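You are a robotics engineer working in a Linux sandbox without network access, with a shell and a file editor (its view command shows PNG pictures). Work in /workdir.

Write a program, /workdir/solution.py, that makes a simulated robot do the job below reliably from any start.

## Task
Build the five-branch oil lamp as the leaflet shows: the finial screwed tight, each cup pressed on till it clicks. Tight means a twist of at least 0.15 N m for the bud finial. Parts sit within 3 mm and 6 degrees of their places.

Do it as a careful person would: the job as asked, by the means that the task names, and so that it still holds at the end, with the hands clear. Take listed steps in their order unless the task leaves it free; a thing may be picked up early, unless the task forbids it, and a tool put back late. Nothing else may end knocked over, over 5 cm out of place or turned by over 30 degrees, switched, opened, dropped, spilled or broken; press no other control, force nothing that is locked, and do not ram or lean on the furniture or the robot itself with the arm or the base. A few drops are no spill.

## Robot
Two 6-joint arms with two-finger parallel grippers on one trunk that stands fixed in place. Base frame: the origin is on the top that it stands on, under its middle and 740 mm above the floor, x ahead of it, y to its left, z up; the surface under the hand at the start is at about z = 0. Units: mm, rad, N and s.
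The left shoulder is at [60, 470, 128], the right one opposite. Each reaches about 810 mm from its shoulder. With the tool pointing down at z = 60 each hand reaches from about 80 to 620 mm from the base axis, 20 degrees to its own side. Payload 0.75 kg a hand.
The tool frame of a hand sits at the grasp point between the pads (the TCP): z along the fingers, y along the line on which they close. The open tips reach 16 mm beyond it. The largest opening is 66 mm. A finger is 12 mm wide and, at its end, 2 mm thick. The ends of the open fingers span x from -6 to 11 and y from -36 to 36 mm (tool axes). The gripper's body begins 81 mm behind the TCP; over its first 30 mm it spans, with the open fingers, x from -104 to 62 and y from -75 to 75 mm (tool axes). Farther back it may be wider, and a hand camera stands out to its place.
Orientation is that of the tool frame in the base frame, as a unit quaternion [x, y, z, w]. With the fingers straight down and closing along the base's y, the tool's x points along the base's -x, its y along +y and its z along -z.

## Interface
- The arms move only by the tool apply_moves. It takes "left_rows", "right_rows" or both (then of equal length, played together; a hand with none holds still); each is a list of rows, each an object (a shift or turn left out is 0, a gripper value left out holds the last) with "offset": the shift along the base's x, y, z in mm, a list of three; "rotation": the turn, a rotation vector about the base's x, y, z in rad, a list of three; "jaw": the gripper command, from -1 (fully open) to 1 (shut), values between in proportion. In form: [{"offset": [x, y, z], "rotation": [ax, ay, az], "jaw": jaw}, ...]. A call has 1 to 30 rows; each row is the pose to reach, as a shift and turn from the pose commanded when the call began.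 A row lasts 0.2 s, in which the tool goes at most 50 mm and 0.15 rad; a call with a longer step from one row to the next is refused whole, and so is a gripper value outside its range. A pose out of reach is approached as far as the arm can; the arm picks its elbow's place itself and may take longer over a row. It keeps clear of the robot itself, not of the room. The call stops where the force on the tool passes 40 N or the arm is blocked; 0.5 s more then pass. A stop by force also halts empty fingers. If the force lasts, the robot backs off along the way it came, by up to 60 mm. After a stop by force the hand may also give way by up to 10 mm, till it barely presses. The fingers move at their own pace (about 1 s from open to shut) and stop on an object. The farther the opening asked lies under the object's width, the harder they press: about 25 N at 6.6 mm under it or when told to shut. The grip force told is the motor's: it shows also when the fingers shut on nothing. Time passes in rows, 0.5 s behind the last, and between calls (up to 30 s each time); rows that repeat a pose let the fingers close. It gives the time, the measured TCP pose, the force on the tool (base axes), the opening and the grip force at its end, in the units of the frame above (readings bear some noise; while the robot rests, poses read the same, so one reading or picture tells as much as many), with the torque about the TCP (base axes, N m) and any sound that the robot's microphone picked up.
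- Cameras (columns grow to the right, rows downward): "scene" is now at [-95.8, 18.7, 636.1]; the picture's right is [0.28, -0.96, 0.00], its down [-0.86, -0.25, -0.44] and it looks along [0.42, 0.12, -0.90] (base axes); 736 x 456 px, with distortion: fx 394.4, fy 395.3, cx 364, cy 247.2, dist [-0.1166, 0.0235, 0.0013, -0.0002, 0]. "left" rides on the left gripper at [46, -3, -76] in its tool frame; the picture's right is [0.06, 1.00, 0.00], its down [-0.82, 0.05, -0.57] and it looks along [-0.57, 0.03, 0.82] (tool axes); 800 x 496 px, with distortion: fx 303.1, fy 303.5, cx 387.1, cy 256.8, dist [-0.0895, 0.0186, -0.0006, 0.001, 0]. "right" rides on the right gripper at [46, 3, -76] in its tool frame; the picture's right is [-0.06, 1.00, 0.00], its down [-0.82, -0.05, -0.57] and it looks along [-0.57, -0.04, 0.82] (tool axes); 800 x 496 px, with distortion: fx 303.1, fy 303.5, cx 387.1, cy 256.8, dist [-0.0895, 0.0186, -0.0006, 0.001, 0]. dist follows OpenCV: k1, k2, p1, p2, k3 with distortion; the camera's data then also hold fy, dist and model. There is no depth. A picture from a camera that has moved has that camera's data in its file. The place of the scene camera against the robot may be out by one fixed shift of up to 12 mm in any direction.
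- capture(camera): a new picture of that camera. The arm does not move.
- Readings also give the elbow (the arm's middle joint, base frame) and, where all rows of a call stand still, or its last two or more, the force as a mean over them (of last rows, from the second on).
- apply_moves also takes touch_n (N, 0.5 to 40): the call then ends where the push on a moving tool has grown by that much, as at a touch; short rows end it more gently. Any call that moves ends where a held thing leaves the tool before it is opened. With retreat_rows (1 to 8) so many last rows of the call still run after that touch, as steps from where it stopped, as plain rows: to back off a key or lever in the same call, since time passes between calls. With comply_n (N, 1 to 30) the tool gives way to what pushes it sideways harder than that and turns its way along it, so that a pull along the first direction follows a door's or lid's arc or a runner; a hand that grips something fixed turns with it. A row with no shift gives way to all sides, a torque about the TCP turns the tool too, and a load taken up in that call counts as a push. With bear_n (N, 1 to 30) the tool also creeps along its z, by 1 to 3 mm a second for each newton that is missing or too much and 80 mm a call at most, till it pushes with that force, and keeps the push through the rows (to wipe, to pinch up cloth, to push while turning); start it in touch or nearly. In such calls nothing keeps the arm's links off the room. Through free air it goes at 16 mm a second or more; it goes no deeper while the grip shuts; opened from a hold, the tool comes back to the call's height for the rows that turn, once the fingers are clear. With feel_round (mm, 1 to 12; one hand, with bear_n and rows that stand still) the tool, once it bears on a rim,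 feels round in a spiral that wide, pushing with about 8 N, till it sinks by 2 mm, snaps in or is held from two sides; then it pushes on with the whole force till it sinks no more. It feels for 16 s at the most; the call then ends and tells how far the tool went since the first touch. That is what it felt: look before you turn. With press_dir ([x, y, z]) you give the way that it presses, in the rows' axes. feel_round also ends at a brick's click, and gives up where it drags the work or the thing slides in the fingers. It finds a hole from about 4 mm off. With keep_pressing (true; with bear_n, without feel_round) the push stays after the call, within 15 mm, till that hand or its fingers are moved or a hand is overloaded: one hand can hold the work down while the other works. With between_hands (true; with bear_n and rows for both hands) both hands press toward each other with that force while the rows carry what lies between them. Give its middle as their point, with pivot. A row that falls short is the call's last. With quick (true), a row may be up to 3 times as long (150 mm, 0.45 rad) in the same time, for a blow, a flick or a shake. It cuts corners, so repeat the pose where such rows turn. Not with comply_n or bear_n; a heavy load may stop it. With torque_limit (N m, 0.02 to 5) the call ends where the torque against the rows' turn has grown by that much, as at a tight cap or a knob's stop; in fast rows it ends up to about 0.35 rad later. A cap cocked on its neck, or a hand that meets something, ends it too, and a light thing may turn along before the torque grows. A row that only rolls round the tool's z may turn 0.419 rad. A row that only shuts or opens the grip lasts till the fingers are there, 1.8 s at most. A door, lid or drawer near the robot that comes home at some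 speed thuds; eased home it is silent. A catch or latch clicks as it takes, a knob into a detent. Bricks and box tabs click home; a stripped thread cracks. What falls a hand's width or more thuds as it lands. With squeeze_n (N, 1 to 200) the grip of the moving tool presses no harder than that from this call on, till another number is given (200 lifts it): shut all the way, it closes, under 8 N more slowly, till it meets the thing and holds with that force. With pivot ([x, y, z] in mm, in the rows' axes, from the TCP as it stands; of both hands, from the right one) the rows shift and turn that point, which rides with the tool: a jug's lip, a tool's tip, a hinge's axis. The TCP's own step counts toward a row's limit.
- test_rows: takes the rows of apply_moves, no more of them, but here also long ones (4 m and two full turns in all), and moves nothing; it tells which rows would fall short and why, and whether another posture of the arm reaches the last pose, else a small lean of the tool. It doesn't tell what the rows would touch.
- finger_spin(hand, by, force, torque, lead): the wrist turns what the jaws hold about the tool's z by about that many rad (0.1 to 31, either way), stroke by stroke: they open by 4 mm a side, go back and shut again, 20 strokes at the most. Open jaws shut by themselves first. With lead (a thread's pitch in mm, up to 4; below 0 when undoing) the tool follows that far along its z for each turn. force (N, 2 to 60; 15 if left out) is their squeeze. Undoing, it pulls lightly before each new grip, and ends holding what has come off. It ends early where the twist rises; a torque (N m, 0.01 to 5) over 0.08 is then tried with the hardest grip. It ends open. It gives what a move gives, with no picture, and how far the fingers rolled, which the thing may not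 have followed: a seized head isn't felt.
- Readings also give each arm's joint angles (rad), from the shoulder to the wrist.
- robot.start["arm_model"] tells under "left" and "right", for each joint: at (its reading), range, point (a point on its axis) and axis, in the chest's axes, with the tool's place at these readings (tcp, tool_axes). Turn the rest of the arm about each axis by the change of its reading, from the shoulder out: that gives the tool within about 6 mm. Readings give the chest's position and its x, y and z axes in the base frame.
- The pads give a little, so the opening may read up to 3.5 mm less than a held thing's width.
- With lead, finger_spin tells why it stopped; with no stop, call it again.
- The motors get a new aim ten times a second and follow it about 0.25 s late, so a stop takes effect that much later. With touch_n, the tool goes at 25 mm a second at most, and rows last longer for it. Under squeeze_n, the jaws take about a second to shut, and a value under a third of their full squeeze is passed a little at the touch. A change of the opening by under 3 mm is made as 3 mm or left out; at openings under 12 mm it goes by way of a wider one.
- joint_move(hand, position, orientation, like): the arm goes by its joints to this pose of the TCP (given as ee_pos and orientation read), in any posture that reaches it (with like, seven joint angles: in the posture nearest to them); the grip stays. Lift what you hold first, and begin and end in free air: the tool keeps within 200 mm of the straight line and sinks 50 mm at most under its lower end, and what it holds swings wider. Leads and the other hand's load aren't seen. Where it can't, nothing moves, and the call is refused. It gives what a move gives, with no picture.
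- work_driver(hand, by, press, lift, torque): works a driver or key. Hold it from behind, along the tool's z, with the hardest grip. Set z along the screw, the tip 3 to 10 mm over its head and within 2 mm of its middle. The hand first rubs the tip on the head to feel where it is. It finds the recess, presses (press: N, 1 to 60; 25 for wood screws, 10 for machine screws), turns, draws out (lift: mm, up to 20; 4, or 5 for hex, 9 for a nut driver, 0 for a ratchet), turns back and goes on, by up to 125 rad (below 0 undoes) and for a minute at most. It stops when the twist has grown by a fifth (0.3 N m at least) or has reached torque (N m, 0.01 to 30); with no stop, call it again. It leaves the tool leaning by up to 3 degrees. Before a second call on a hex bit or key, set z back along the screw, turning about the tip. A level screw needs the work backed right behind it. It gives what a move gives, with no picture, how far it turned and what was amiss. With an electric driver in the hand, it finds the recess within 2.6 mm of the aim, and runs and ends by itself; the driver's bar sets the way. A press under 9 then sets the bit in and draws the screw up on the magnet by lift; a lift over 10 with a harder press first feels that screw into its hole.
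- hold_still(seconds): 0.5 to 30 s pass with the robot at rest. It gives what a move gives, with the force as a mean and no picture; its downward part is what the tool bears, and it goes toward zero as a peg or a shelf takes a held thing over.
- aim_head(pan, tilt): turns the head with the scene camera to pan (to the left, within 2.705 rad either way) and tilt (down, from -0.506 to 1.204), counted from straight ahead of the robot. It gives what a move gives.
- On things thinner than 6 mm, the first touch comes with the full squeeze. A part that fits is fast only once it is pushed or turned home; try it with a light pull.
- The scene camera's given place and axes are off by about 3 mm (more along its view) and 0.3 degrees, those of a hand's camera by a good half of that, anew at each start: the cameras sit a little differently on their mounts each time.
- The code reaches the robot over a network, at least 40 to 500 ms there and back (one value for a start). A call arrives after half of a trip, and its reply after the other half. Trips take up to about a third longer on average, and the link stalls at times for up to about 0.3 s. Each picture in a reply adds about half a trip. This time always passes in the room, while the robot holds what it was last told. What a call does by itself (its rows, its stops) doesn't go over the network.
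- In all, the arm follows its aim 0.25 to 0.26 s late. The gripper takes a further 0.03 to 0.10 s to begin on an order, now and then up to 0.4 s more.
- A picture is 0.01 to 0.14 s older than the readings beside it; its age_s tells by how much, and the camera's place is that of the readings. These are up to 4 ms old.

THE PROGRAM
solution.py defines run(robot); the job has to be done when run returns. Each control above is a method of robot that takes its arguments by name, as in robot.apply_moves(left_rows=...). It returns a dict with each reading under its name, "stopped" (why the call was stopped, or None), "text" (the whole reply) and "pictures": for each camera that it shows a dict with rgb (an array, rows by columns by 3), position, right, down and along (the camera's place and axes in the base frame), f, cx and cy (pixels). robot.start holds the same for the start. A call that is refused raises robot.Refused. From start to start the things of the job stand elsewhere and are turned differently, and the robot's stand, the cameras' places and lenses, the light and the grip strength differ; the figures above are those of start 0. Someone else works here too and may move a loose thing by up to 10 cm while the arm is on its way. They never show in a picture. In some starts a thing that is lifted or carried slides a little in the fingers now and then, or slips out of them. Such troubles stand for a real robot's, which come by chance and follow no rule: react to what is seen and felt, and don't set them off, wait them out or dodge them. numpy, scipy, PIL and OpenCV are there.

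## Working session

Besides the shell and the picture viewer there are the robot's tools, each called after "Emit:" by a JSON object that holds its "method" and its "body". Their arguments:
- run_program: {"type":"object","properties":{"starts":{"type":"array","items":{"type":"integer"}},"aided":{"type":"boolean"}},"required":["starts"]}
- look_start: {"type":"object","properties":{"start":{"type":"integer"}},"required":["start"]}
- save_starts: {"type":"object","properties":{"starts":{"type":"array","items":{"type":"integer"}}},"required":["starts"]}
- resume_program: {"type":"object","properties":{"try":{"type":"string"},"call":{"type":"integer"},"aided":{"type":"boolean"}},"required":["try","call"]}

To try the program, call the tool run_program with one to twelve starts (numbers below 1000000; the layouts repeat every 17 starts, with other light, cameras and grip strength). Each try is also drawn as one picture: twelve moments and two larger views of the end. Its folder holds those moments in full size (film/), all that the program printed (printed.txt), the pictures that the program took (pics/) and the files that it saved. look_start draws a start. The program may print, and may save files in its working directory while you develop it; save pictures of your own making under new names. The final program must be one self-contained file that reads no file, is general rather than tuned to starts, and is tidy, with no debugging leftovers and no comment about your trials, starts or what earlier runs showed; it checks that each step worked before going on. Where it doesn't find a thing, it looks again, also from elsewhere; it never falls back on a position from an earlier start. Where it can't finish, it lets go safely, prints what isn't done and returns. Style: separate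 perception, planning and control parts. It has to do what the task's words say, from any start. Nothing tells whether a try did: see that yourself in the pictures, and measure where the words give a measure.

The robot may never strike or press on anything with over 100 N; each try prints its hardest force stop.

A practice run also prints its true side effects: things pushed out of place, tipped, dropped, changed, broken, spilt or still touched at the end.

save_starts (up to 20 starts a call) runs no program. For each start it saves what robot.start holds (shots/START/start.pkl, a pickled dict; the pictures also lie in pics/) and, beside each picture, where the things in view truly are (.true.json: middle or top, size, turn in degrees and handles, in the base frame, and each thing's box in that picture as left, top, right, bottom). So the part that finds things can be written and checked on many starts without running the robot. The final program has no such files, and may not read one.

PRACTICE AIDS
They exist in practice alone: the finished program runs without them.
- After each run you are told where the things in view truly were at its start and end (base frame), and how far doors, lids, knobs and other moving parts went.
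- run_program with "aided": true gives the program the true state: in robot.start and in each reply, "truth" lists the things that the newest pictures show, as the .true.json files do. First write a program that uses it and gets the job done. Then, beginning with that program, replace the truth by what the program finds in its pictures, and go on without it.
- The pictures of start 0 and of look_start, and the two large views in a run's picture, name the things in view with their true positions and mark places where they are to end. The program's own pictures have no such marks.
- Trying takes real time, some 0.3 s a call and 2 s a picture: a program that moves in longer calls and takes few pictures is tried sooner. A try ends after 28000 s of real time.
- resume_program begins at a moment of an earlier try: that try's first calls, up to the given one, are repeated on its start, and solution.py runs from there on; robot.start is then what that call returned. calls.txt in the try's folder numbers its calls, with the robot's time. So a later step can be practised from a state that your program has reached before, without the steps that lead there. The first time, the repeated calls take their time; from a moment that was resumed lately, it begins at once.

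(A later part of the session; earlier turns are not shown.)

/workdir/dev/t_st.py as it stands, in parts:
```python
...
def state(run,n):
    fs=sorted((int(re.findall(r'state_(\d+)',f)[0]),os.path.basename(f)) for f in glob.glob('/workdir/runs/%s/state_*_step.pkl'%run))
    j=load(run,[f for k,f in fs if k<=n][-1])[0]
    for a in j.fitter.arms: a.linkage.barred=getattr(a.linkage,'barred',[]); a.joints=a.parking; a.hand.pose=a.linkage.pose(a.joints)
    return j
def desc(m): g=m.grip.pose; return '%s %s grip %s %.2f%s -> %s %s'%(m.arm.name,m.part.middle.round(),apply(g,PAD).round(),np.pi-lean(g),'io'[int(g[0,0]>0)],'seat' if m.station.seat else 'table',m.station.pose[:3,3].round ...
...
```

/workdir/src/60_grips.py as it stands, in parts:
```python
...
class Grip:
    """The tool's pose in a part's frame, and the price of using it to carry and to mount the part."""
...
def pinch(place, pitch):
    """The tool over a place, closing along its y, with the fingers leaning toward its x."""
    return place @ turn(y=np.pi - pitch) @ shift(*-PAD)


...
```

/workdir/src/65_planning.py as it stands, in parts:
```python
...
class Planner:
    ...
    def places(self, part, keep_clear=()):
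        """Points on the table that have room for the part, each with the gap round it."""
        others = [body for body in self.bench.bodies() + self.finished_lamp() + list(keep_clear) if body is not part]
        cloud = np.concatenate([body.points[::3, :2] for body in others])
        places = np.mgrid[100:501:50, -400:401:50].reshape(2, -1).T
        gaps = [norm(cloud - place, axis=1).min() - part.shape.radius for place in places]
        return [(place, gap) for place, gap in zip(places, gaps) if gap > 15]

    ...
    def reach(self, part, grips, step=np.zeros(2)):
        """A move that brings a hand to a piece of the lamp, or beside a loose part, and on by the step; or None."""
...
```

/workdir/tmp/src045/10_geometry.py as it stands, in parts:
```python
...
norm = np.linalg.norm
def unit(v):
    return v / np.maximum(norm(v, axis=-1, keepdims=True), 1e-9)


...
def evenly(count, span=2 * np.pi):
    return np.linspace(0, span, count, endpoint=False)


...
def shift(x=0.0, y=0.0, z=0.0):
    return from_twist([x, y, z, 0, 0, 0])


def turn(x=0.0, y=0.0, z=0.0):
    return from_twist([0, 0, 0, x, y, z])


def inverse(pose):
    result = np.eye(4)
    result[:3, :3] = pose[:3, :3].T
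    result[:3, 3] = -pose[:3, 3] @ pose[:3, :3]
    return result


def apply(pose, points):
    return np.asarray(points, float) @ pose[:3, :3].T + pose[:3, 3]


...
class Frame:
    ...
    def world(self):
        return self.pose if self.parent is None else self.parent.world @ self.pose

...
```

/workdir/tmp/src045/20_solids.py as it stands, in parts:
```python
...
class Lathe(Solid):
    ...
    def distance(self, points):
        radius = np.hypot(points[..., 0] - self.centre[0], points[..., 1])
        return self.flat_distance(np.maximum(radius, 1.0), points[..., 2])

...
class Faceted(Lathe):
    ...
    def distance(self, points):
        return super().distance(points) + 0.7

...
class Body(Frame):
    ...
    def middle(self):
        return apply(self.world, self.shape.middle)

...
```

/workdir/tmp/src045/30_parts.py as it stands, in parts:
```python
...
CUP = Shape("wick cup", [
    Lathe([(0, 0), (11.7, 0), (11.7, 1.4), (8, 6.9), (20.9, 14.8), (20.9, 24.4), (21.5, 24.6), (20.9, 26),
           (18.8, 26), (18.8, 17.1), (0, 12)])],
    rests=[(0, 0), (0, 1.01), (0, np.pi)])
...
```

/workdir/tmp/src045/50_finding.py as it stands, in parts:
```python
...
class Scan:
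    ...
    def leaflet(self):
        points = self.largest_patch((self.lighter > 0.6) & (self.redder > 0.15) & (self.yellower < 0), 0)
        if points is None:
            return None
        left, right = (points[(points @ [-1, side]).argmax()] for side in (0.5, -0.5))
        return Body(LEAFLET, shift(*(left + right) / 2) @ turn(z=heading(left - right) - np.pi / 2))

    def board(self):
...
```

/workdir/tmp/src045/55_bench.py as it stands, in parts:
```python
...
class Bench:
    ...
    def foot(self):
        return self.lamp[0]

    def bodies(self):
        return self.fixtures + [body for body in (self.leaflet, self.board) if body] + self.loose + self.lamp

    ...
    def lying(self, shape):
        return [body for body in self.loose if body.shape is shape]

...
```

```bash
cd /workdir; ls; ls src dev; wc -l src/*; cat build.py; ls runs | tail -5
```

```text
build.py
dev
old
pics
runs
shots
solution.py
src
start0
tmp
dev:
__pycache__
arm1.py
cal1.py
cal2.py
cal3.py
cal4.py
case.py
case_drop.py
clr.py
clr2.py
clr3.py
col.py
core.py
data.py
e1.py
e2.py
e3.py
ed.py
elbow.py
elbow2.py
exp.py
fd.sh
fric.py
fric2.py
fs.py
held2.py
hooks.py
ident.py
ident2.py
ident3.py
ident4.py
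ident5.py
ident6.py
ident7.py
ident8.py
ident9.py
lay.py
leaf.py
lib0.py
models0.py
mont.py
ov.sh
par.sh
plot.py
plugall.py
plugfit.py
plugplot.py
plugs.py
plugview.py
pushes.py
q.py
q2.py
rect.py
ref.py
ref2.py
ref3.py
ref4.py
rolls.py
shapeba.py
shots.py
side.py
sinks.py
sinks2.py
st.py
stiff.py
t1.py
t2.py
t3.py
t34.py
t4.py
t5.py
t6.py
t65.py
t7.py
t8.py
t9.py
t_drop.py
t_fall.py
t_find.py
t_g.py
t_insp.py
t_loc.py
t_map.py
t_pl.py
t_plan.py
t_rt.py
t_rt2.py
t_st.py
t_survey.py
t_survey2.py
t_yaw.py
tenon.py
top.py
tr.sh
tv.py
v0.py

src:
10_geometry.py
15_kinematics.py
20_solids.py
30_parts.py
40_vision.py
50_finding.py
55_bench.py
60_grips.py
65_planning.py
70_control.py
75_scout.py
80_porter.py
85_fitter.py
90_job.py
   115 src/10_geometry.py
    69 src/15_kinematics.py
   271 src/20_solids.py
    91 src/30_parts.py
   284 src/40_vision.py
   216 src/50_finding.py
   249 src/55_bench.py
    80 src/60_grips.py
   382 src/65_planning.py
   215 src/70_control.py
   129 src/75_scout.py
   138 src/80_porter.py
   191 src/85_fitter.py
   130 src/90_job.py
  2560 total
import glob,sys
s='\n\n'.join(open(f).read() for f in sorted(glob.glob('/workdir/src/*.py')))
if 'final' not in sys.argv:
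    s='import os\nos.environ["OMP_NUM_THREADS"]=os.environ["OPENBLAS_NUM_THREADS"]="1"\n'+s+open('/workdir/dev/hooks.py').read().replace("exec(open('/workdir/dev/case.py').read())",open('/workdir/dev/case.py').read())
open('/workdir/solution.py','w').write(s); exec(compile(s,'solution.py','exec'),{}); print(s.count('\n'),'lines')
045_start57
045_start59
045_start60
045_start61
045_start63
```

```bash
cd /workdir; python build.py final; awk 'length>120' solution.py | wc -l; python -m pyflakes solution.py 2>&1 | head; cat dev/par.sh; cat src/65_planning.py
```

```text
2586 lines
1
python3.13: No module named pyflakes
#!/bin/bash
export OMP_NUM_THREADS=1 OPENBLAS_NUM_THREADS=1; cd /workdir/dev
timeout 500 python -u $1 17 18 19 20 21 22 23 24 25 > ../tmp/o1.txt 2>&1 &
timeout 500 python -u $1 26 27 28 29 30 31 32 33 > ../tmp/o2.txt 2>&1; wait; cat ../tmp/o1.txt ../tmp/o2.txt
# ======================================================================================
# Planning, part 2: free ways for an arm, and how a part gets to its seat
# ======================================================================================


def arm_bodies(linkage, joints, opening):
    upper, fore, tool = linkage.frames(joints)
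    return [Body(UPPER_ARM, upper), Body(FOREARM, fore), Body(PALM, tool)] + [
        Body(shape, tool @ shift(y=side * opening / 2)) for side, shape in FINGERS.items()]


def strain(linkage, joints):
    """How ill postures suit fine work; endless where the arm can't take them."""
    leeway = linkage.leeway(joints)
    price = (2.5 * ramp(joints[..., 2], 1.25, 0.56) ** 2 + 0.5 * joints[..., 3] ** 2 + ramp(joints[..., 4], 0.7, 0.25)
             + ramp(joints[..., 1], -0.3, -0.6) + 0.1 * abs(joints[..., 5]) + ramp(leeway, 0.2, 0))
    price = price + sum(3 * ramp(norm(joints - barred, axis=-1), 0.6, 0.2) for barred in linkage.barred)
    return np.where(leeway > 0.02, price, np.inf)


class Room:
    """What one arm has to keep clear of."""

    FAR = 30.0
    ARM_SLACK = 5.0  # the arm and the hand's body keep this much farther off than the fingers
    BASE_SLACK = 42.0  # the robot itself holds the hand's body this far from the arm's base

    def __init__(self, linkage, bodies, sides):
        self.linkage, self.sides = linkage, sides
        self.clouds = [body.points for body in bodies]
        self.boxes = np.array([[cloud.min(0), cloud.max(0)] for cloud in self.clouds])
        self.own_base = np.array([body.distance(linkage.shoulder) < 0 for body in bodies])
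        self.base = bodies[self.own_base.argmax()]

    def gap(self, body):
        shape, points = body.shape, body.points
        low, high = points.min(0), points.max(0)
        near = ((self.boxes[:, 0] < high + self.FAR) & (self.boxes[:, 1] > low - self.FAR)).all(1)
        gap = min(self.FAR, low[2] + 3, low[1] - self.sides[0], self.sides[1] - high[1])
        back = inverse(body.world)
        for k in np.flatnonzero(near & ~(self.own_base & (shape is UPPER_ARM))):
            points = apply(back, self.clouds[k])
            points = points[((points > shape.low - self.FAR) & (points < shape.high + self.FAR)).all(1)]
            gap = shape.distance(points).min(initial=gap)
        return gap

    def clearance(self, joints, opening, held=None):
        """The least gap round the arm and what it holds (a body posed in the tool frame)."""
        bodies = arm_bodies(self.linkage, joints, opening)
        bodies += [Body(held.shape, bodies[2].pose @ held.pose)] if held else []
        gaps = [self.gap(body) - self.ARM_SLACK * (k < 3) for k, body in enumerate(bodies)]
        return min(*gaps, self.base.distance(bodies[2].points).min() - self.BASE_SLACK)

    def allows(self, tool, opening, held=None, margin=2.5):
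        joints = self.linkage.joints(tool)
        return self.linkage.leeway(joints) > 0 and self.clearance(joints, opening, held) > margin

    def free_way(self, tool, direction, most, opening, held=None, margin=2.5):
        """How far, up to the most, the tool can go straight in a direction."""
        ways = np.linspace(0, most, int(np.ceil(most / 10)) + 1)
        for reached, way in zip(ways, ways[1:]):
            if not self.allows(shift(*way * direction) @ tool, opening, held, margin):
                return reached
        return most

    def tightness(self, shape, grip, station):
        """The price of the lack of room for the hand to come and go at a station, open and with the part."""
        tool, held = station.pose @ grip.pose, shape and Body(shape, inverse(grip.pose))
        back = grip.approach if station.seat is None else norm(station.lead)
        least = np.inf
        for share in np.linspace(0, 1, 4):
            for pose, opening, load in ((tool @ shift(z=-share * back), grip.opening, None),
                                        (shift(*share * station.lead) @ tool, grip.width, share == 1 and held)):
                joints = self.linkage.joints(pose)
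                least = min(least, self.clearance(joints, opening, load) if self.linkage.leeway(joints) > 0 else 0)
                if least < 2.5:
                    return np.inf
        return 1.5 * ramp(least, 9, 2.5)

    def swing_is_free(self, start, goal, opening, held, margin):
        """The margin is asked for in mid-swing; near an end that has less it tapers off."""
        probes = np.array([apply(self.linkage.pose(joints), PALM.points[::40]) for joints in (start, goal)])
        length = 1.2 * norm(probes[1] - probes[0], axis=1).max() + 120 * abs(goal - start)[3:].sum() + 1
        ends = 0.75 * np.array([self.clearance(joints, opening, held) for joints in (start, goal)]) - 1.5
        way, least_leeway = 5.0, min(self.linkage.leeway(start), 0) - 0.15
        while way < length:
            joints = start + (goal - start) * way / length
            needed = min(margin, ends[0] + 0.12 * way, ends[1] + 0.12 * (length - way))
            gap = self.clearance(joints, opening, held)
            if gap < needed or self.linkage.leeway(joints) < least_leeway:
                return False
            way += gap - needed + 8
        return True

    def waypoints(self, joints, scattered):
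        """Postures by way of which the arm might get away from this one."""
        tool = self.linkage.pose(joints)
        inward = unit((self.linkage.shoulder - tool[:3, 3]) * [1, 1, 0])
        steps = [50 * UP, 110 * UP, 180 * UP, 80 * inward + 15 * UP, 160 * inward + 30 * UP,
                 -60 * tool[:3, 2], 70 * tool[:3, 0], -70 * tool[:3, 0]]
        points = [self.linkage.joints(shift(*step) @ tool) for step in steps]
        points += [self.linkage.posture(joints[0], distance, 310, roll=joints[5]) for distance in (230, 350)]
        points += [joints + [waist, -rise, 0, 0, 0, 0] for waist, rise in ((0.3, 0), (-0.3, 0), (0, 0.2), (0, 0.4))]
        spread = np.outer(np.linspace(0.3, 1.5, scattered), [0.2, 0.15, 0.2, 0.3, 0.3, 0.3])
        return points + list(joints + spread * np.random.default_rng(0).normal(size=spread.shape))

    def route(self, start, goal, opening, held):
        """Joint angles to swing through, one after the other, to get to the goal; None if there is no way."""
        for margin, scattered in ((18, 0), (18, 60), (10, 120)):
            points = [joints for end in (start, goal) for joints in self.waypoints(end, scattered)
                      if self.linkage.leeway(joints) > 0 and self.clearance(joints, opening, held) > margin]
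            points = np.array([start, goal] + points)
            lengths, free = norm((points[:, None] - points) * [2, 2, 2, 1, 1, 1], axis=2) + 0.5, set()
            for _ in range(400):
                totals, onward = dijkstra(lengths, indices=1, return_predecessors=True)
                if np.isinf(totals[0]):
                    break
                path = [0]
                while path[-1] != 1:
                    path.append(onward[path[-1]])
                for leg in zip(path, path[1:]):
                    if leg not in free and not self.swing_is_free(*points[list(leg)], opening, held, margin):
                        lengths[leg] = lengths[leg[::-1]] = np.inf
                        break
                    free.add(leg)
                else:
                    return points[path[1:]]
        return None


# A pose for a part, the shift from there into free air, a price, and the lamp's seat if it is one.
Station = namedtuple("Station", "pose lead price seat", defaults=(50 * UP, 0.0, None))
# An arm takes a part, regarded as turned by the spin, with a grip and brings it to a station.
Move = namedtuple("Move", "arm part spin grip station")


class Planner:
    HUB_TURNS = np.array([turn(z=yaw) for yaw in evenly(12, HUB.period)])
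    HUB_DRAG = {-1: 0.1, 0: 0.4, 1: 0.25, 2: 0.1, 3: 0.1, 4: 0.05}  # odds that the finial drags it so many turns back
    BRANCH_LEAD = (24, 0, 38)

    def __init__(self, bench, arms):
        self.bench, self.arms = bench, arms
        self.grudges = Counter()  # added prices of an arm with a grip

    def room(self, arm, without=(), extra=()):
        bodies = [body for body in self.bench.bodies() if body not in without] + list(extra)
        for other in self.arms:
            bodies += arm_bodies(other.linkage, other.joints, other.opening) if other is not arm else []
        return Room(arm.linkage, bodies, self.bench.sides)

    def finished_lamp(self):
        """Bodies for the branches and cups that are yet to come; without a hub, for every way it may be turned."""
        hubs = [hub.world for hub in self.bench.mounted(HUB)] or [
            self.bench.foot.world @ SEATS[HUB][1][0] @ turn(z=yaw) for yaw in evenly(3, HUB.period)]
        return [Body(shape, hub @ socket @ pose) for hub in hubs for socket in SOCKETS
                for shape, pose in ((BRANCH, np.eye(4)), (CUP, SEATS[CUP][1][0]))]

    def places(self, part, keep_clear=()):
        """Points on the table that have room for the part, each with the gap round it."""
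        others = [body for body in self.bench.bodies() + self.finished_lamp() + list(keep_clear) if body is not part]
        cloud = np.concatenate([body.points[::3, :2] for body in others])
        places = np.mgrid[100:501:50, -400:401:50].reshape(2, -1).T
        gaps = [norm(cloud - place, axis=1).min() - part.shape.radius for place in places]
        return [(place, gap) for place, gap in zip(places, gaps) if gap > 15]

    def rests(self, part, keep_clear=(), attitudes=()):
        """Stations on the table: in the given attitudes, else in the part's usual rest and lying as it does now."""
        shape = part.shape
        present = min(shape.rests, key=lambda rest: norm(rest[2, :3] - part.world[2, :3]) if shape is BRANCH
                      else abs(lean(rest) - lean(part.world)))
        poses = [resting(shape, turn(z=yaw) @ rest, np.zeros(2)).pose
                 for rest in attitudes or [rest for rest in shape.rests if rest is present or rest is shape.rests[0]]
                 for yaw in (evenly(12) if lean(rest) > 0.1 else evenly(3, shape.period) if shape.period else [0])]
        return [Station(shift(*place) @ pose, price=0.6 * ramp(gap, 60, 15))
                for place, gap in self.places(part, keep_clear) for pose in poses]

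    def ease(self, shape, poses):
        """For each arm and each of the poses, the least strain of holding the shape there to mount it."""
        grips = np.concatenate([spins(shape) @ grip.pose for grip in GRIPS[shape] if np.isfinite(grip.mounting)])
        tools = np.array(poses)[..., None, :, :] @ grips
        palms = tools[..., :3, 3] - 110 * tools[..., :3, 2]
        cramped = sum(4 * ramp(body.distance(palms), 130, 70) for body in (self.bench.leaflet, self.bench.mast) if body)
        return np.array([(strain(arm.linkage, arm.linkage.joints(tools)) + cramped).min(-1) for arm in self.arms])

    def socket_price(self, room, socket):
        """The price of the easiest hold in which an arm has room to plug a branch into the socket."""
        grips = [grip for grip in GRIPS[BRANCH] if np.isfinite(grip.mounting)]
        strains = strain(room.linkage, room.linkage.joints(socket @ [grip.pose for grip in grips]))
        station = Station(socket, socket[:3, :3] @ self.BRANCH_LEAD, seat=Frame(socket))
        prices = (strains[k] + room.tightness(BRANCH, grips[k], station) for k in np.argsort(strains) if strains[k] < 5)
        return next(filter(np.isfinite, prices), np.inf)

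    def hub_prices(self, stand, thorough=False):
        """For each way to turn the hub, how hard its sockets are to reach, above all from the branches' side."""
        places = np.array([body.middle for body in self.bench.lying(BRANCH)] or [stand[:3, 3]])
        far = [1.5 * np.mean(norm(places - arm.linkage.shoulder, axis=1) > 560) for arm in self.arms]
        turns = [hub.pose for hub in self.bench.mounted(HUB)] or self.HUB_TURNS
        sockets = (stand @ SEATS[HUB][1][0] @ turns)[:, None] @ SOCKETS
        prices = self.ease(BRANCH, sockets @ shift(*self.BRANCH_LEAD))
        if thorough:
            rooms = [self.room(arm, self.bench.loose + self.bench.lamp) for arm in self.arms]
            prices = np.maximum(prices, [[[self.socket_price(room, socket) for socket in five] for five in sockets]
                                         for room in rooms])
        prices = np.minimum((prices.T + far).min(-1), 20).sum(0)
        return sum(odds * np.roll(prices, steps) for steps, odds in self.HUB_DRAG.items())

    def goals(self, shape):
        """The stations at which a part can be mounted."""
        seats = self.bench.free_seats(shape)
        if shape is BRANCH:
            return [Station(seat.world, seat.world[:3, :3] @ self.BRANCH_LEAD, seat=seat) for seat in seats]
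        if shape in (FINIAL, CUP):
            return [Station(seat.world, (23 if shape is FINIAL else 30) * UP, seat=seat) for seat in seats]
        stand = self.bench.foot.world
        turns = zip(self.HUB_TURNS, self.hub_prices(stand, thorough=True)) if shape is HUB else [(np.eye(4), 0)]
        return [Station(stand @ shift(z=ROD_TOP - 8) @ yaw, 30 * UP, price, seats[0]) for yaw, price in turns]

    def next_move(self, part):
        """The first move of the easiest way to mount the part, or None."""
        goals = self.goals(part.shape)
        price, move = Chain(self, part, goals).easiest()
        if price > min(goal.price for goal in goals) + Chain.REGRIP + 1:
            price, move = Chain(self, part, goals, self.rests(part)).easiest()
        return move

    def move_aside(self, part, keep_clear=(), obstacles=()):
        return Chain(self, part, self.rests(part, keep_clear), obstacles=obstacles).easiest()[1]

    def tip_over(self, part):
        """The first move toward letting a part that lies upside down fall into a better rest, or None."""
        if attitudes := [pose for pose in TIPPING.get(part.shape, ()) if lean(pose) < lean(part.world) - 0.3]:
            return Chain(self, part, self.rests(part, attitudes=attitudes), self.rests(part)).easiest()[1]
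        return None

    def shove(self, part):
        """A move that pushes a part out into the open with the shut fingers, or None."""
        others = [body for body in self.bench.bodies() if body is not part]
        steps = sorted((place - part.middle[:2] for place, gap in self.places(part) if gap > 25), key=norm)
        for step in [step for step in steps if norm(step) > 60][:20]:
            swept = np.concatenate([apply(shift(*share * step), part.points) for share in (0.25, 0.5, 0.75)])
            if all(body.distance(swept).min() >= min(body.distance(part.points).min() - 1, 0) for body in others):
                grips = [Grip(inverse(part.world) @ pinch(shift(*part.middle[:2] - way * unit(step), 11) @ turn(z=yaw),
                                                          pitch), 0, way / 20, play=0)
                         for way, yaw, pitch in product((28, 38, 48), evenly(12), (-0.6, 0, 0.5, 0.95))]
                if move := self.reach(part, grips, step + 15 * unit(step)):
                    return move
        return None

    def is_shut_in(self, part):
        """Whether no hand could get at the part any more once the lamp has its branches."""
        near = norm((part.middle - self.bench.foot.middle)[:2]) < 170
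        return near and not self.move_aside(part, obstacles=self.finished_lamp())

    def place_for_load(self, arm):
        """A station on the table for what the arm holds, just as it holds it: if need be, a little aslant."""
        shape, room, grip = arm.held.shape, self.room(arm), Grip(inverse(arm.held.pose), arm.opening)
        rests = self.rests(arm.held)
        for slant in (0, 0.15, -0.15, 0.3, -0.3):
            turns = spins(shape) @ turn(*slant * grip.pose[:3, 1])
            stations = [rest._replace(pose=resting(shape, pose, apply(rest.pose, shape.middle)).pose)
                        for rest in rests for pose in rest.pose @ turns]
            tools = np.array([station.pose for station in stations]) @ grip.pose
            prices = strain(arm.linkage, arm.linkage.joints(tools)) + [station.price for station in stations]
            for k in np.argsort(prices + norm((tools - arm.pose)[:, :3, 3], axis=1) / 400)[:400]:
                if np.isfinite(room.tightness(shape, grip, stations[k])):
                    return stations[k]
        return None

    def best_stand(self):
        """The shift of the foot, maybe none, that best brings the whole lamp within reach, and what is in its way."""
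        foot, options, effort = self.bench.foot, [], 2.5 + 0.5 * len(self.bench.lamp)
        clouds = {body: body.points[::3, :2] - foot.world[:2, 3] for body in self.bench.bodies()
                  if body not in self.bench.lamp}
        for step in np.mgrid[-160:161:20, -160:161:20].reshape(2, -1).T:
            stand, track = shift(*step) @ foot.world, np.linspace(0.25 * step, step, 4)[:, None]
            price = self.ease(FINIAL, stand @ shift(z=ROD_TOP + 16)).min() + effort * step.any() + 0.02 * norm(step)
            blocking = [body for body, cloud in clouds.items()
                        if step.any() and norm(cloud - track, axis=2).min() < FOOT.high[0] + 10]
            if np.isfinite(price) and all(body in self.bench.loose for body in blocking):
                options.append((price + 1.5 * len(blocking), stand, step, blocking))
        for thorough in (False, True):
            options = sorted(options, key=lambda option: option[0] + self.hub_prices(option[1], thorough).min())
            options = options[:3] + options[3:24:4]
        return options[0][2:] if options else (np.zeros(2), [])

    def reach(self, part, grips, step=np.zeros(2)):
        """A move that brings a hand to a piece of the lamp, or beside a loose part, and on by the step; or None."""
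        options, on_lamp = [], part in self.bench.lamp
        touched, moved, turns = ([part], self.bench.lamp, spins(part.shape)) if on_lamp else ([], [part], [np.eye(4)])
        for arm in self.arms:
            rooms = [self.room(arm, touched)] + 3 * [self.room(arm, moved)]
            for grip, spin in product(grips, turns):
                track = [Station(shift(*share * step) @ part.world @ spin, 0 * UP) for share in np.linspace(0, 1, 4)]
                tools = np.array([station.pose for station in track]) @ grip.pose
                joints, lengthwise = arm.linkage.joints(tools), abs(step @ tools[0, :2, 2]) / (norm(step) + 1)
                price = (grip.price + self.grudges[arm, grip] + 3 * strain(arm.linkage, joints).mean() + 2 * lengthwise
                         + 0.3 * abs(joints[0] - arm.joints).sum())
                options.append((price, zip(rooms, track), Move(arm, part, spin, grip, track[-1])))
        return next((move for price, stops, move in sorted(options, key=lambda option: option[0]) if np.isfinite(price)
                     and all(np.isfinite(room.tightness(None, move.grip, station)) for room, station in stops)), None)

    def viewpoints(self, piece):
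        """Up to two postures, as (arm, joints), from which empty hands see a piece of the lamp from different sides."""
        options, chosen, rooms = [], [], {arm: self.room(arm) for arm in self.arms}
        for arm, yaw, pitch in product(self.arms, evenly(18), (0, 0.3)):
            tool = shift(*piece.middle) @ turn(z=yaw) @ turn(y=np.pi - pitch) @ shift(85, 0, -80)
            joints, eye = arm.linkage.joints(tool), (tool @ arm.linkage.mount - self.bench.foot.world)[:2, 3]
            price = strain(arm.linkage, joints) + 0.1 * abs(joints - arm.joints).sum() + 3 * ramp(norm(eye), 130, 90)
            options.append((price, yaw, arm, joints))
        for price, yaw, arm, joints in sorted(options, key=lambda option: option[0]):
            apart = all(abs(wrap(yaw - other[0])) > 1.2 for other in chosen)
            if len(chosen) < 2 and apart and np.isfinite(price) and rooms[arm].clearance(joints, OPEN) > 15:
                chosen.append((yaw, arm, joints))
        return [choice[1:] for choice in chosen]


class Chain:
    """Searches for moves that bring a part from where it lies, by way of rests if need be, to a goal.

    Holds are first rated by the arm's posture alone; the room round one is checked once it is needed.
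    """

    REGRIP = 3.0  # the price of setting a part down and taking it anew
    UNCHECKED = 0.5
    MOST_MOVES, MOST_CHECKS = 4, 1500

    def __init__(self, planner, part, goals, rests=(), obstacles=()):
        self.part, self.spins = part, spins(part.shape)
        self.rooms = {arm: planner.room(arm, [part], obstacles) for arm in planner.arms}
        self.holds = [(arm, grip) for arm in planner.arms for grip in GRIPS[part.shape]]
        self.stations = [Station(part.world), *goals, *rests]
        self.endings = np.float32([np.inf] + [goal.price for goal in goals] + [np.inf] * len(rests))
        self.stays = np.float32([np.inf] * (1 + len(goals)) + [rest.price + self.REGRIP for rest in rests])
        poses = np.array([station.pose for station in self.stations])[:, None] @ self.spins
        mounts = np.array([[station.seat is not None] for station in self.stations])
        self.prices = np.stack([np.float32(self.first_prices(arm, grip, poses) + np.where(mounts, grip.mounting, 0)
                                           + planner.grudges[arm, grip]) for arm, grip in self.holds], 1)
        self.least, self.checked = self.prices.min(2), set()

    def first_prices(self, arm, grip, poses):
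        tools = poses @ grip.pose
        lowest = (tools[..., 2, :3] @ PALM_CORNERS.T).min(-1) + tools[..., 2, 3]
        prices = strain(arm.linkage, arm.linkage.joints(tools)) + grip.price / 2 + self.UNCHECKED
        return np.where(lowest > Room.ARM_SLACK + 1.5, prices, np.inf)

    def cheapest(self):
        """The price of the chain that seems cheapest, and its gripping and releasing: (station, hold, spin)."""
        onward = self.endings
        for _ in range(self.MOST_MOVES - 1):
            holding = (self.least + onward[:, None]).min(0)
            onward = np.minimum(onward, (self.least + holding).min(1) + self.stays)
        holding, station, events = (self.least + onward[:, None]).min(0), 0, []
        price = (self.least[0] + holding).min()
        while np.isfinite(price) and np.isinf(self.endings[station]):
            hold = (self.least[station] + holding).argmin()
            for station in (station, (self.least[:, hold] + onward).argmin()):
                events.append((station, hold, self.prices[station, hold].argmin()))
        return price, events

    def turned(self, station, spin):
        return self.stations[station]._replace(pose=self.stations[station].pose @ self.spins[spin])

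    def easiest(self):
        """The price of the easiest chain, and its first move."""
        while len(self.checked) < self.MOST_CHECKS:
            price, events = self.cheapest()
            if not events:
                break
            if self.checked.issuperset(events):
                (_, hold, first_spin), (station, _, spin) = events[:2]
                arm, grip = self.holds[hold]
                return price, Move(arm, self.part, self.spins[first_spin], grip, self.turned(station, spin))
            for station, hold, spin in sorted(set(events) - self.checked):
                self.checked.add((station, hold, spin))
                arm, grip = self.holds[hold]
                tightness = self.rooms[arm].tightness(self.part.shape, grip, self.turned(station, spin))
                self.prices[station, hold, spin] += tightness - self.UNCHECKED
                self.least[station, hold] = self.prices[station, hold].min()
                if np.isinf(tightness):
                    break
        return np.inf, None
```

```bash
cd /workdir; cat src/90_job.py; cat dev/t34.py; cat dev/t_st.py; cat dev/hooks.py
```

```text
# ======================================================================================
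# The job
# ======================================================================================


class Job:
    """Builds the lamp in the leaflet's order; every step begins with a fresh look at how things stand."""

    PATIENCE = 16  # steps in a row that may leave the lamp as it was
    MOST_SLIDES, MOST_FASTENINGS = 5, 4

    def __init__(self, robot):
        self.fitter = Fitter(robot)
        self.bench, self.planner = self.fitter.bench, self.fitter.planner
        self.setbacks = (Setback, robot.Refused, ValueError, cv2.error)  # the last two: a picture that makes no sense
        self.mishaps = 0  # steps in a row that ended in a setback
        self.slides, self.finished = 0, False

    def attempt(self, action):
        try:
            if self.mishaps:
                self.fitter.retreat()
            action()
            self.mishaps = 0
        except self.setbacks as setback:
            print(f"Setback: {setback}")
            self.mishaps += 1
        return not self.mishaps

    def make(self, skill, move):
        """Carries a move out; a way to hold the part that fails comes dearer the next time."""
        try:
            skill(move)
        except Setback:
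            self.planner.grudges[move.arm, move.grip] += 0.5
            raise

    def empty_hands(self):
        for arm in self.fitter.arms:
            if arm.held:
                self.fitter.take_stock()
                self.fitter.put_away(arm)
        self.fitter.take_stock()

    def step(self):
        bench = self.bench
        if not self.fitter.surveyed:
            self.fitter.survey()
        self.empty_hands()
        if bench.doubted and not bench.lamp_lost:
            self.fitter.verify(bench.doubted.pop())
        shape = FOOT if bench.lamp_lost else bench.next_shape()
        if shape is FOOT or not self.fasten():
            if shape is None:
                self.fitter.check_lamp()
                self.finished = True
            elif not bench.lying(shape) or self.mishaps % 3 == 2:
                self.fitter.search(shape)
            elif not self.arrange(shape):
                self.mount(shape)
                self.fasten()

    def fasten(self):
        """Screws tight or presses home what is only set on so far; tells whether there was such a part."""
        for part, tries in self.bench.unfastened.items():
            if tries < self.MOST_FASTENINGS and (move := self.planner.reach(part, FASTENING[part.shape])):
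                self.make(self.fitter.fasten, move)
                return True
        return False

    def arrange(self, shape):
        """Brings the lamp within easy reach, and parts out from under the branches to come; tells whether it did."""
        bench, planner, moves = self.bench, self.planner, ()
        first_branch = shape is BRANCH and not bench.mounted(BRANCH)
        if first_branch:
            self.fitter.examine(*bench.mounted(HUB))
            self.fitter.park(self.fitter.arms)
        if (shape is BULB or first_branch) and self.slides < self.MOST_SLIDES:
            step, blocking = planner.best_stand()
            track = [Body(FOOT, shift(*share * step) @ bench.foot.world) for share in (0.5, 1)]
            moves = (planner.move_aside(part, track) for part in blocking)
            if step.any() and not blocking and (move := planner.reach(bench.foot, GRIPS[FOOT], step)):
                self.slides += 1
                self.make(self.fitter.slide_foot, move)
                return True
        if shape is BRANCH:
            moves = chain(moves, map(planner.move_aside, filter(planner.is_shut_in, bench.loose)))
        if move := next(filter(None, moves), None):
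            self.make(self.fitter.perform, move)
        return bool(move)

    def mount(self, shape):
        """Brings a part of that shape one move nearer to its seat, or else makes one easier to get at."""
        bench, planner, fitter = self.bench, self.planner, self.fitter
        parts = sorted(bench.lying(shape), key=lambda part: norm(part.middle - bench.foot.middle))
        neighbours = [body for body in bench.loose if any(0 < norm(body.middle - part.middle) < 100 for part in parts)]
        for bodies, plan, skill in ((parts, planner.next_move, fitter.perform),
                                    (parts, planner.tip_over, fitter.perform),
                                    (neighbours, planner.move_aside, fitter.perform),
                                    (parts, planner.shove, fitter.shove)):
            if move := next(filter(None, map(plan, bodies)), None):
                return self.make(skill, move)
        raise Setback(f"there is no way to bring a {shape.name} to its place")

    def work(self):
        built = idle = 0
        while not self.finished and idle < self.PATIENCE:
            self.attempt(self.step)
            idle += 1
            if len(self.bench.lamp) > built:
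                built, idle = len(self.bench.lamp), 0
                self.planner.grudges.clear()
        for _ in range(3):
            if self.finished or self.attempt(self.empty_hands):
                break

    def report(self):
        undone = Counter(f"{shape.name} not mounted" for shape in self.bench.kit_without(self.bench.lamp))
        undone.update(f"{part.shape.name} not {'tight' if part.shape is FINIAL else 'heard to click'}"
                      for part in self.bench.unfastened)
        if undone:
            print("Not done: " + ", ".join(f"{count} x {what}" for what, count in undone.items()))
        else:
            print("The lamp is built." if self.finished else "Not done: the last look over the lamp.")


def run(robot):
    job = Job(robot)
    job.work()
    job.report()
from t_st import *
j=state('045_start34',200); p=j.bench.lying(BULB)[0]; print(p.middle,p.world[:3,2]); m=j.planner.shove(p); print(m and desc(m))
j=state('044_start53',1040); p=j.bench.lying(CUP)[0]; m=j.planner.next_move(p) or j.planner.shove(p); print(m and desc(m),m and m.grip.width)
from shots import *
import re
def state(run,n):
    fs=sorted((int(re.findall(r'state_(\d+)',f)[0]),os.path.basename(f)) for f in glob.glob('/workdir/runs/%s/state_*_step.pkl'%run))
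    j=load(run,[f for k,f in fs if k<=n][-1])[0]
    for a in j.fitter.arms: a.linkage.barred=getattr(a.linkage,'barred',[]); a.joints=a.parking; a.hand.pose=a.linkage.pose(a.joints)
    return j
def desc(m): g=m.grip.pose; return '%s %s grip %s %.2f%s -> %s %s'%(m.arm.name,m.part.middle.round(),apply(g,PAD).round(),np.pi-lean(g),'io'[int(g[0,0]>0)],'seat' if m.station.seat else 'table',m.station.pose[:3,3].round())
if __name__=='__main__':
  for run,n in (('043_start34',734),('043_start38',731)):
    j=state(run,n); m=j.planner.next_move(j.bench.lying(BRANCH)[0]); print(m and desc(m))
  run='043_start41'
  for n in (812,817):
    j=state(run,n); v=j.bench.witnesses[0]; old=list(j.bench.loose); j.bench.find_missing(v,[v]); print([(b.middle.round(),lean(b.world)) for b in j.bench.loose if b not in old])

# ---- development hooks (not part of the final program) ----
import pickle,sys,time,os,traceback,glob
sys.path.insert(0,'/workdir/dev')
cv2.setNumThreads(1); np.set_printoptions(precision=2,suppress=True,linewidth=200)
_G=globals(); _K=np.array([1,1,1,57.3,57.3,57.3])
class _D: calls=0; depth=0; f=None; robot=None; pics=0; shots=[]; sinking=None
def log(*a): print(' '*_D.depth+' '.join(('%.2f'%x if isinstance(x,(float,np.floating)) else str(x)) for x in a),file=_D.f,flush=True)
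class _Robot:
    def __init__(s,r): s.r=r; s.start=r.start; s.Refused=r.Refused
    def __getattr__(s,n):
        def f(**k):
            if _D.calls>LIMIT: raise RuntimeError('call limit')
            _D.calls+=1; x=_D.last=getattr(s.r,n)(**k)
            if x.get('stopped'): log('!! STOP',x['stopped'])
            for l in x['text'].split('\n'):
                if l.startswith('heard'): log('!!',l,'#%d'%_D.calls)
            return x
        return f
_names={id(v):k for k,v in _G.items() if isinstance(v,(Shape,type)) and not k.startswith('_')}
class _P(pickle.Pickler):
    def persistent_id(s,x): return 'robot' if isinstance(x,_Robot) else 'Setback' if x is _D.robot.Refused else _names.get(id(x))
class _U(pickle.Unpickler):
    def persistent_load(s,k): return _D.robot if k=='robot' else _G[k.replace('Worker','Fitter')]
def _dump(o,p):
    with open(p,'wb') as f: _P(f).dump(o)
def _load(p): return _U(open(p,'rb')).load()
def _desc(a):
    if isinstance(a,Move):
        g=a.grip.pose; return '%s %s at %s grip %s lean %.2f%s -> %s %s q %s'%(a.arm.name,a.part.shape.name,a.part.middle.round(),apply(g,PAD).round(),np.pi-lean(g),'io'[int(g[0,0]>0)],'seat' if a.station.seat else 'table',a.station.pose[:3,3].round(),a.arm.linkage.joints(a.station.pose@g))
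    return a.name if isinstance(a,Arm) else a.shape.name if isinstance(a,Body) else ''
def _trace(cls,name,save=False,args=False):
    f=getattr(cls,name,None)
    if f is None: return
    def g(self,*a,**k):
        log(name,'#%d'%_D.calls,'t%.0f'%(time.time()-_D.t0),*([_desc(x) for x in a] if args else []))
        if save: _dump((_D.job,self,name,a),'state_%d_%s.pkl'%(_D.calls,name))
        _D.depth+=1
        try:
            r=f(self,*a,**k)
            if isinstance(r,(bool,np.bool_)): log('->',r)
            return r
        except Setback as e:
            if not hasattr(e,'seen'): e.seen=1; log('!! SETBACK',e,'#%d'%_D.calls)
            raise
        finally: _D.depth-=1
    setattr(cls,name,g)
_vi=View.__init__
def _v(s,p,*a):
    _vi(s,p,*a); s.n=_D.calls; s.meta={k:v for k,v in p.items() if k!='rgb'}
    if _D.f: cv2.imwrite('v%d.png'%s.n,s.rgb[...,::-1])
View.__init__=_v
def _shot(tag,views,bodies):
    for v in views: _D.shots.append((tag,v.n,v.meta,v.world,[(b.shape,b.world) for b in v.screens],[(b.shape,b.world) for b in bodies]))
    f=Fit(views,bodies,[]); f.draw()
    for o in f.outlines: o.match(1.0)
    return f
def _wrapfit(name,get):
    f=getattr(Bench,name)
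    def g(self,*a,**k):
        views,bodies,watch=get(self,*a); before=[b.world for b in watch]; r=f(self,*a,**k); fit=_shot(name,views,bodies)
        ch=[to_twist(inverse(watch[0].parent.world@shift(*PAD))@watch[0].world@inverse(before[0])@watch[0].parent.world@shift(*PAD))*_K] if name=='locate_held' else [difference(b.world,w)*_K for b,w in zip(watch,before)]
        log(name,'v%d'%views[-1].n,r,np.array([fit.support(view=v) for v in views]),fit.support(watch[-1]),*ch); return r
    setattr(Bench,name,g)
_wrapfit('locate',lambda s,p,v:(v,[p],[p])); _wrapfit('locate_held',lambda s,p,v:([v],[p],[p])); _wrapfit('locate_lamp',lambda s,v,b:(v,s.lamp,list(dict.fromkeys([s.foot,b]))))
_tk=Bench.track
def _t2(s,p,v):
    before=p.pose; _tk(s,p,v); fit=_shot('track',[v],s.lamp+[p]); hub=s.mounted(HUB)[0]; tip=p.world@shift(z=-13)
    seat=min((hub.world@k for k in SOCKETS),key=lambda k:norm((k-tip)[:3,3]))
    log('track v%d'%v.n,'tip',to_twist(inverse(seat)@tip)*_K,'sup',fit.support(p),fit.support(),'sw %.1f'%(57.3*difference(p.pose,before)[4]))
Bench.track=_t2
_cf=Bench.sits
def _c2(s,p,v):
    r=_cf(s,p,v); f=Fit(v,[p],[],s.bodies()); f.draw(); [o.match(1.0) for o in f.outlines]; log('confirm',p.shape.name,'v%d'%v[-1].n,r,f.length(),f.support(),(to_twist(p.pose)*_K)[:3],57.3*lean(p.pose)); return r
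Bench.sits=_c2
_rv=Bench.review
def _r2(s,v):
    a=list(s.loose); b=s.board; _rv(s,v); d=lambda x:'%s %s lean %.2f'%(x.shape.name,x.middle.round(),lean(x.world))
    if s.lamp[1:]+a and (a!=s.loose or s.missing() or b is not s.board): log('review v%d'%v.n,'gone',[d(x) for x in a if x not in s.loose],'new',[d(x) for x in s.loose if x not in a],'missing',[x.name for x in s.missing()],'board' if b is not s.board else '')
Bench.review=_r2
def _wraparm(name):
    f=getattr(Arm,name)
    def g(s,*a,**k):
        f(s,*a,**k); ex=difference(s.linkage.pose(s.joints+s.excess()),s.pose)[:3]
        x=['miss',difference(a[0],s.pose)*_K] if name in('glide','trim') else ['miss',difference(s.linkage.pose(a[0]),s.pose)[:3]] if name=='swing' else [np.array(a[0]),'Tz',s.torque[2],'q5',s.joints[5],s.pose[:3,3]] if name=='roll' else [s.opening] if name=='grip' else [np.array(a[0]),'at',apply(s.held.world,_D.sinking[0])-_D.sinking[1] if _D.sinking and s.held else s.pose[:3,3]]
        log('.'+name,'#%d'%_D.calls,*x,'F',s.force,'p%.1f'%s.pressure,'ex',ex.round(1))
    setattr(Arm,name,g)
def _jac(L,q): return np.array([difference(L.pose(q+1e-5*e),L.pose(q)) for e in np.eye(6)])/1e-5
def _tau(a): return _jac(a.nominal,a.joints)@np.r_[a.force/1000,a.torque]
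_D.rec=[]; _play=Arm.play
def _pl(s,*a,**k):
    try: return _play(s,*a,**k)
    finally: _D.rec.append(dict(n=_D.calls,arm=s.name,aim=s.aim,q=s.joints,F=s.force,T=s.torque,tau=_tau(s),held=bool(s.held),t=_D.last['clock'],j=_D.last[s.name+'_joint angles']))
Arm.play=_pl
exec(open('/workdir/dev/case.py').read())
for _n in 'glide trim swing roll grip nudge push'.split(): _wraparm(_n)
for _c in [c for c in set(v for v in _G.values() if isinstance(v,type)) if isinstance(c,type) and c.__name__ in('Worker','Fitter','Job','Porter','Scout')]:
    if 'sink' in _c.__dict__:
        def _sk(s,arm,tip,mouth,*a,_f=_c.sink,**k): _D.sinking=(tip,mouth); return _f(s,arm,tip,mouth,*a,**k)
        _c.sink=_sk
    for _n in 'survey take_stock carry set_down gauge enter sink inspect tighten recover feed drive_home close_in retreat search check_lamp put_away examine verify'.split():
        if _n in _c.__dict__: _trace(_c,_n)
    for _n in 'step start_thread plug set_cup'.split():
        if _n in _c.__dict__: _trace(_c,_n,True)
    for _n in 'perform slide_foot fasten shove'.split():
        if _n in _c.__dict__ and _c is not Job: _trace(_c,_n,False,True)
_run=run; _ji=Job.__init__
def _j(s,r): _D.job=s; _ji(s,r)
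Job.__init__=_j
def run(robot):
    _D.f=open('trace.txt','w'); _D.robot=_Robot(robot); _D.t0=time.time()
    try:
        if RESUME:
            _D.job,obj,name,a=_load('/workdir/runs/%s/state_%d_%s.pkl'%RESUME); _D.calls=RESUME[1]; resumed(_D.job,obj,name,a)
        else: _run(_D.robot)
    except Setback: pass
    except Exception: log(traceback.format_exc()); print(traceback.format_exc()[-100:])
    finally:
        _dump(_D.shots,'shots.pkl'); _dump(_D.rec,'rec.pkl'); print('calls',_D.calls,'real %.0f cpu %.0f'%(time.time()-_D.t0,time.process_time()),'lamp',len(_D.job.bench.lamp))
```

```bash
cd /workdir; awk 'length>120 {print FILENAME": "FNR": "$0}' src/*.py; cd dev; cat > t53.py <<'E'
from t_st import *
j=state('044_start53',1040); part=j.bench.lying(CUP)[0]; self=j.planner
print(part.middle, part.world[:3,2], j.bench.foot.middle, j.bench.leaflet and j.bench.leaflet.middle, j.bench.board and j.bench.board.middle)
others = [body for body in self.bench.bodies() if body is not part]
print(sorted((round(float(b.distance(part.points).min())),b.shape.name) for b in others)[:6])
steps = sorted((place - part.middle[:2] for place, gap in self.places(part) if gap > 25), key=norm)
for step in [step for step in steps if norm(step) > 60][:40]:
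    swept = np.concatenate([apply(shift(*share * step), part.points) for share in (0.25, 0.5, 0.75)])
    bad=[b.shape.name for b in others if not b.distance(swept).min() >= min(b.distance(part.points).min() - 1, 0)]
    m=None
    if not bad:
        grips = [Grip(inverse(part.world) @ pinch(shift(*part.middle[:2] - way * unit(step), 11) @ turn(z=yaw),pitch), 0, way / 20, play=0)
                         for way, yaw, pitch in product((28, 38, 48), evenly(12), (-0.6, 0, 0.5, 0.95))]
        m=self.reach(part, grips, step + 15 * unit(step))
    print(step.round(),bad,m and desc(m))
E
OMP_NUM_THREADS=1 timeout 400 python t53.py; ls ../runs/044_start53/film
```

```text
src/70_control.py: 63:         return 1e-5 * np.array([0, 1000 - (7.6 + 0.55 * self.load) * shoulder, -(2.4 + 0.25 * self.load) * elbow, 0, 0, 0])
[ 427.28 -116.17   16.88] [0.82 0.01 0.58] [ 308.16 -203.76   99.52] [592.52 -30.14 130.  ] [306.04 313.8   10.  ]
[(48, 'leaflet'), (73, 'lamp foot'), (81, 'scroll branch'), (98, 'wick cup'), (116, 'five-hole hub'), (119, 'bulb stem')]
[-27.  66.] [] None
[-77.  66.] [] None
[ 23. 116.] [] None
[-27. 116.] [] None
[-77. 116.] [] None
[-127.   66.] [] None
[ 23. 166.] [] None
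[-27. 166.] [] None
[-127.  116.] [] None
[-77. 166.] [] None
[  23. -184.] [] None
[-177.   66.] [] None
[  73. -184.] ['leaflet'] None
[-127.  166.] [] None
[-177.  116.] [] None
[ 23. 216.] [] None
[-27. 216.] [] None
[-227.   16.] [] None
[-77. 216.] [] None
[  23. -234.] [] None
[ -27. -234.] [] None
[-227.   66.] [] None
[-177.  166.] [] None
[  73. -234.] [] None
[ -77. -234.] [] None
[-127.  216.] [] None
[-227.  116.] [] None
[ 23. 266.] [] None
[-27. 266.] [] None
[-277.   16.] [] None
[-277.  -34.] ['lamp foot'] None
[-177.  216.] [] None
[-227.  166.] [] None
[  23. -284.] [] None
[-277.   66.] [] None
[ -27. -284.] [] None
[-227. -184.] ['lamp foot', 'bulb stem'] None
[  73. -284.] [] None
[-177. -234.] ['lamp foot'] None
[ -77. -284.] [] None
00_0s.png
01_219s.png
02_710s.png
03_1061s.png
04_1555s.png
05_1650s.png
06_1655s.png
07_1722s.png
08_1789s.png
09_1854s.png
10_1859s.png
11_1920s.png
```

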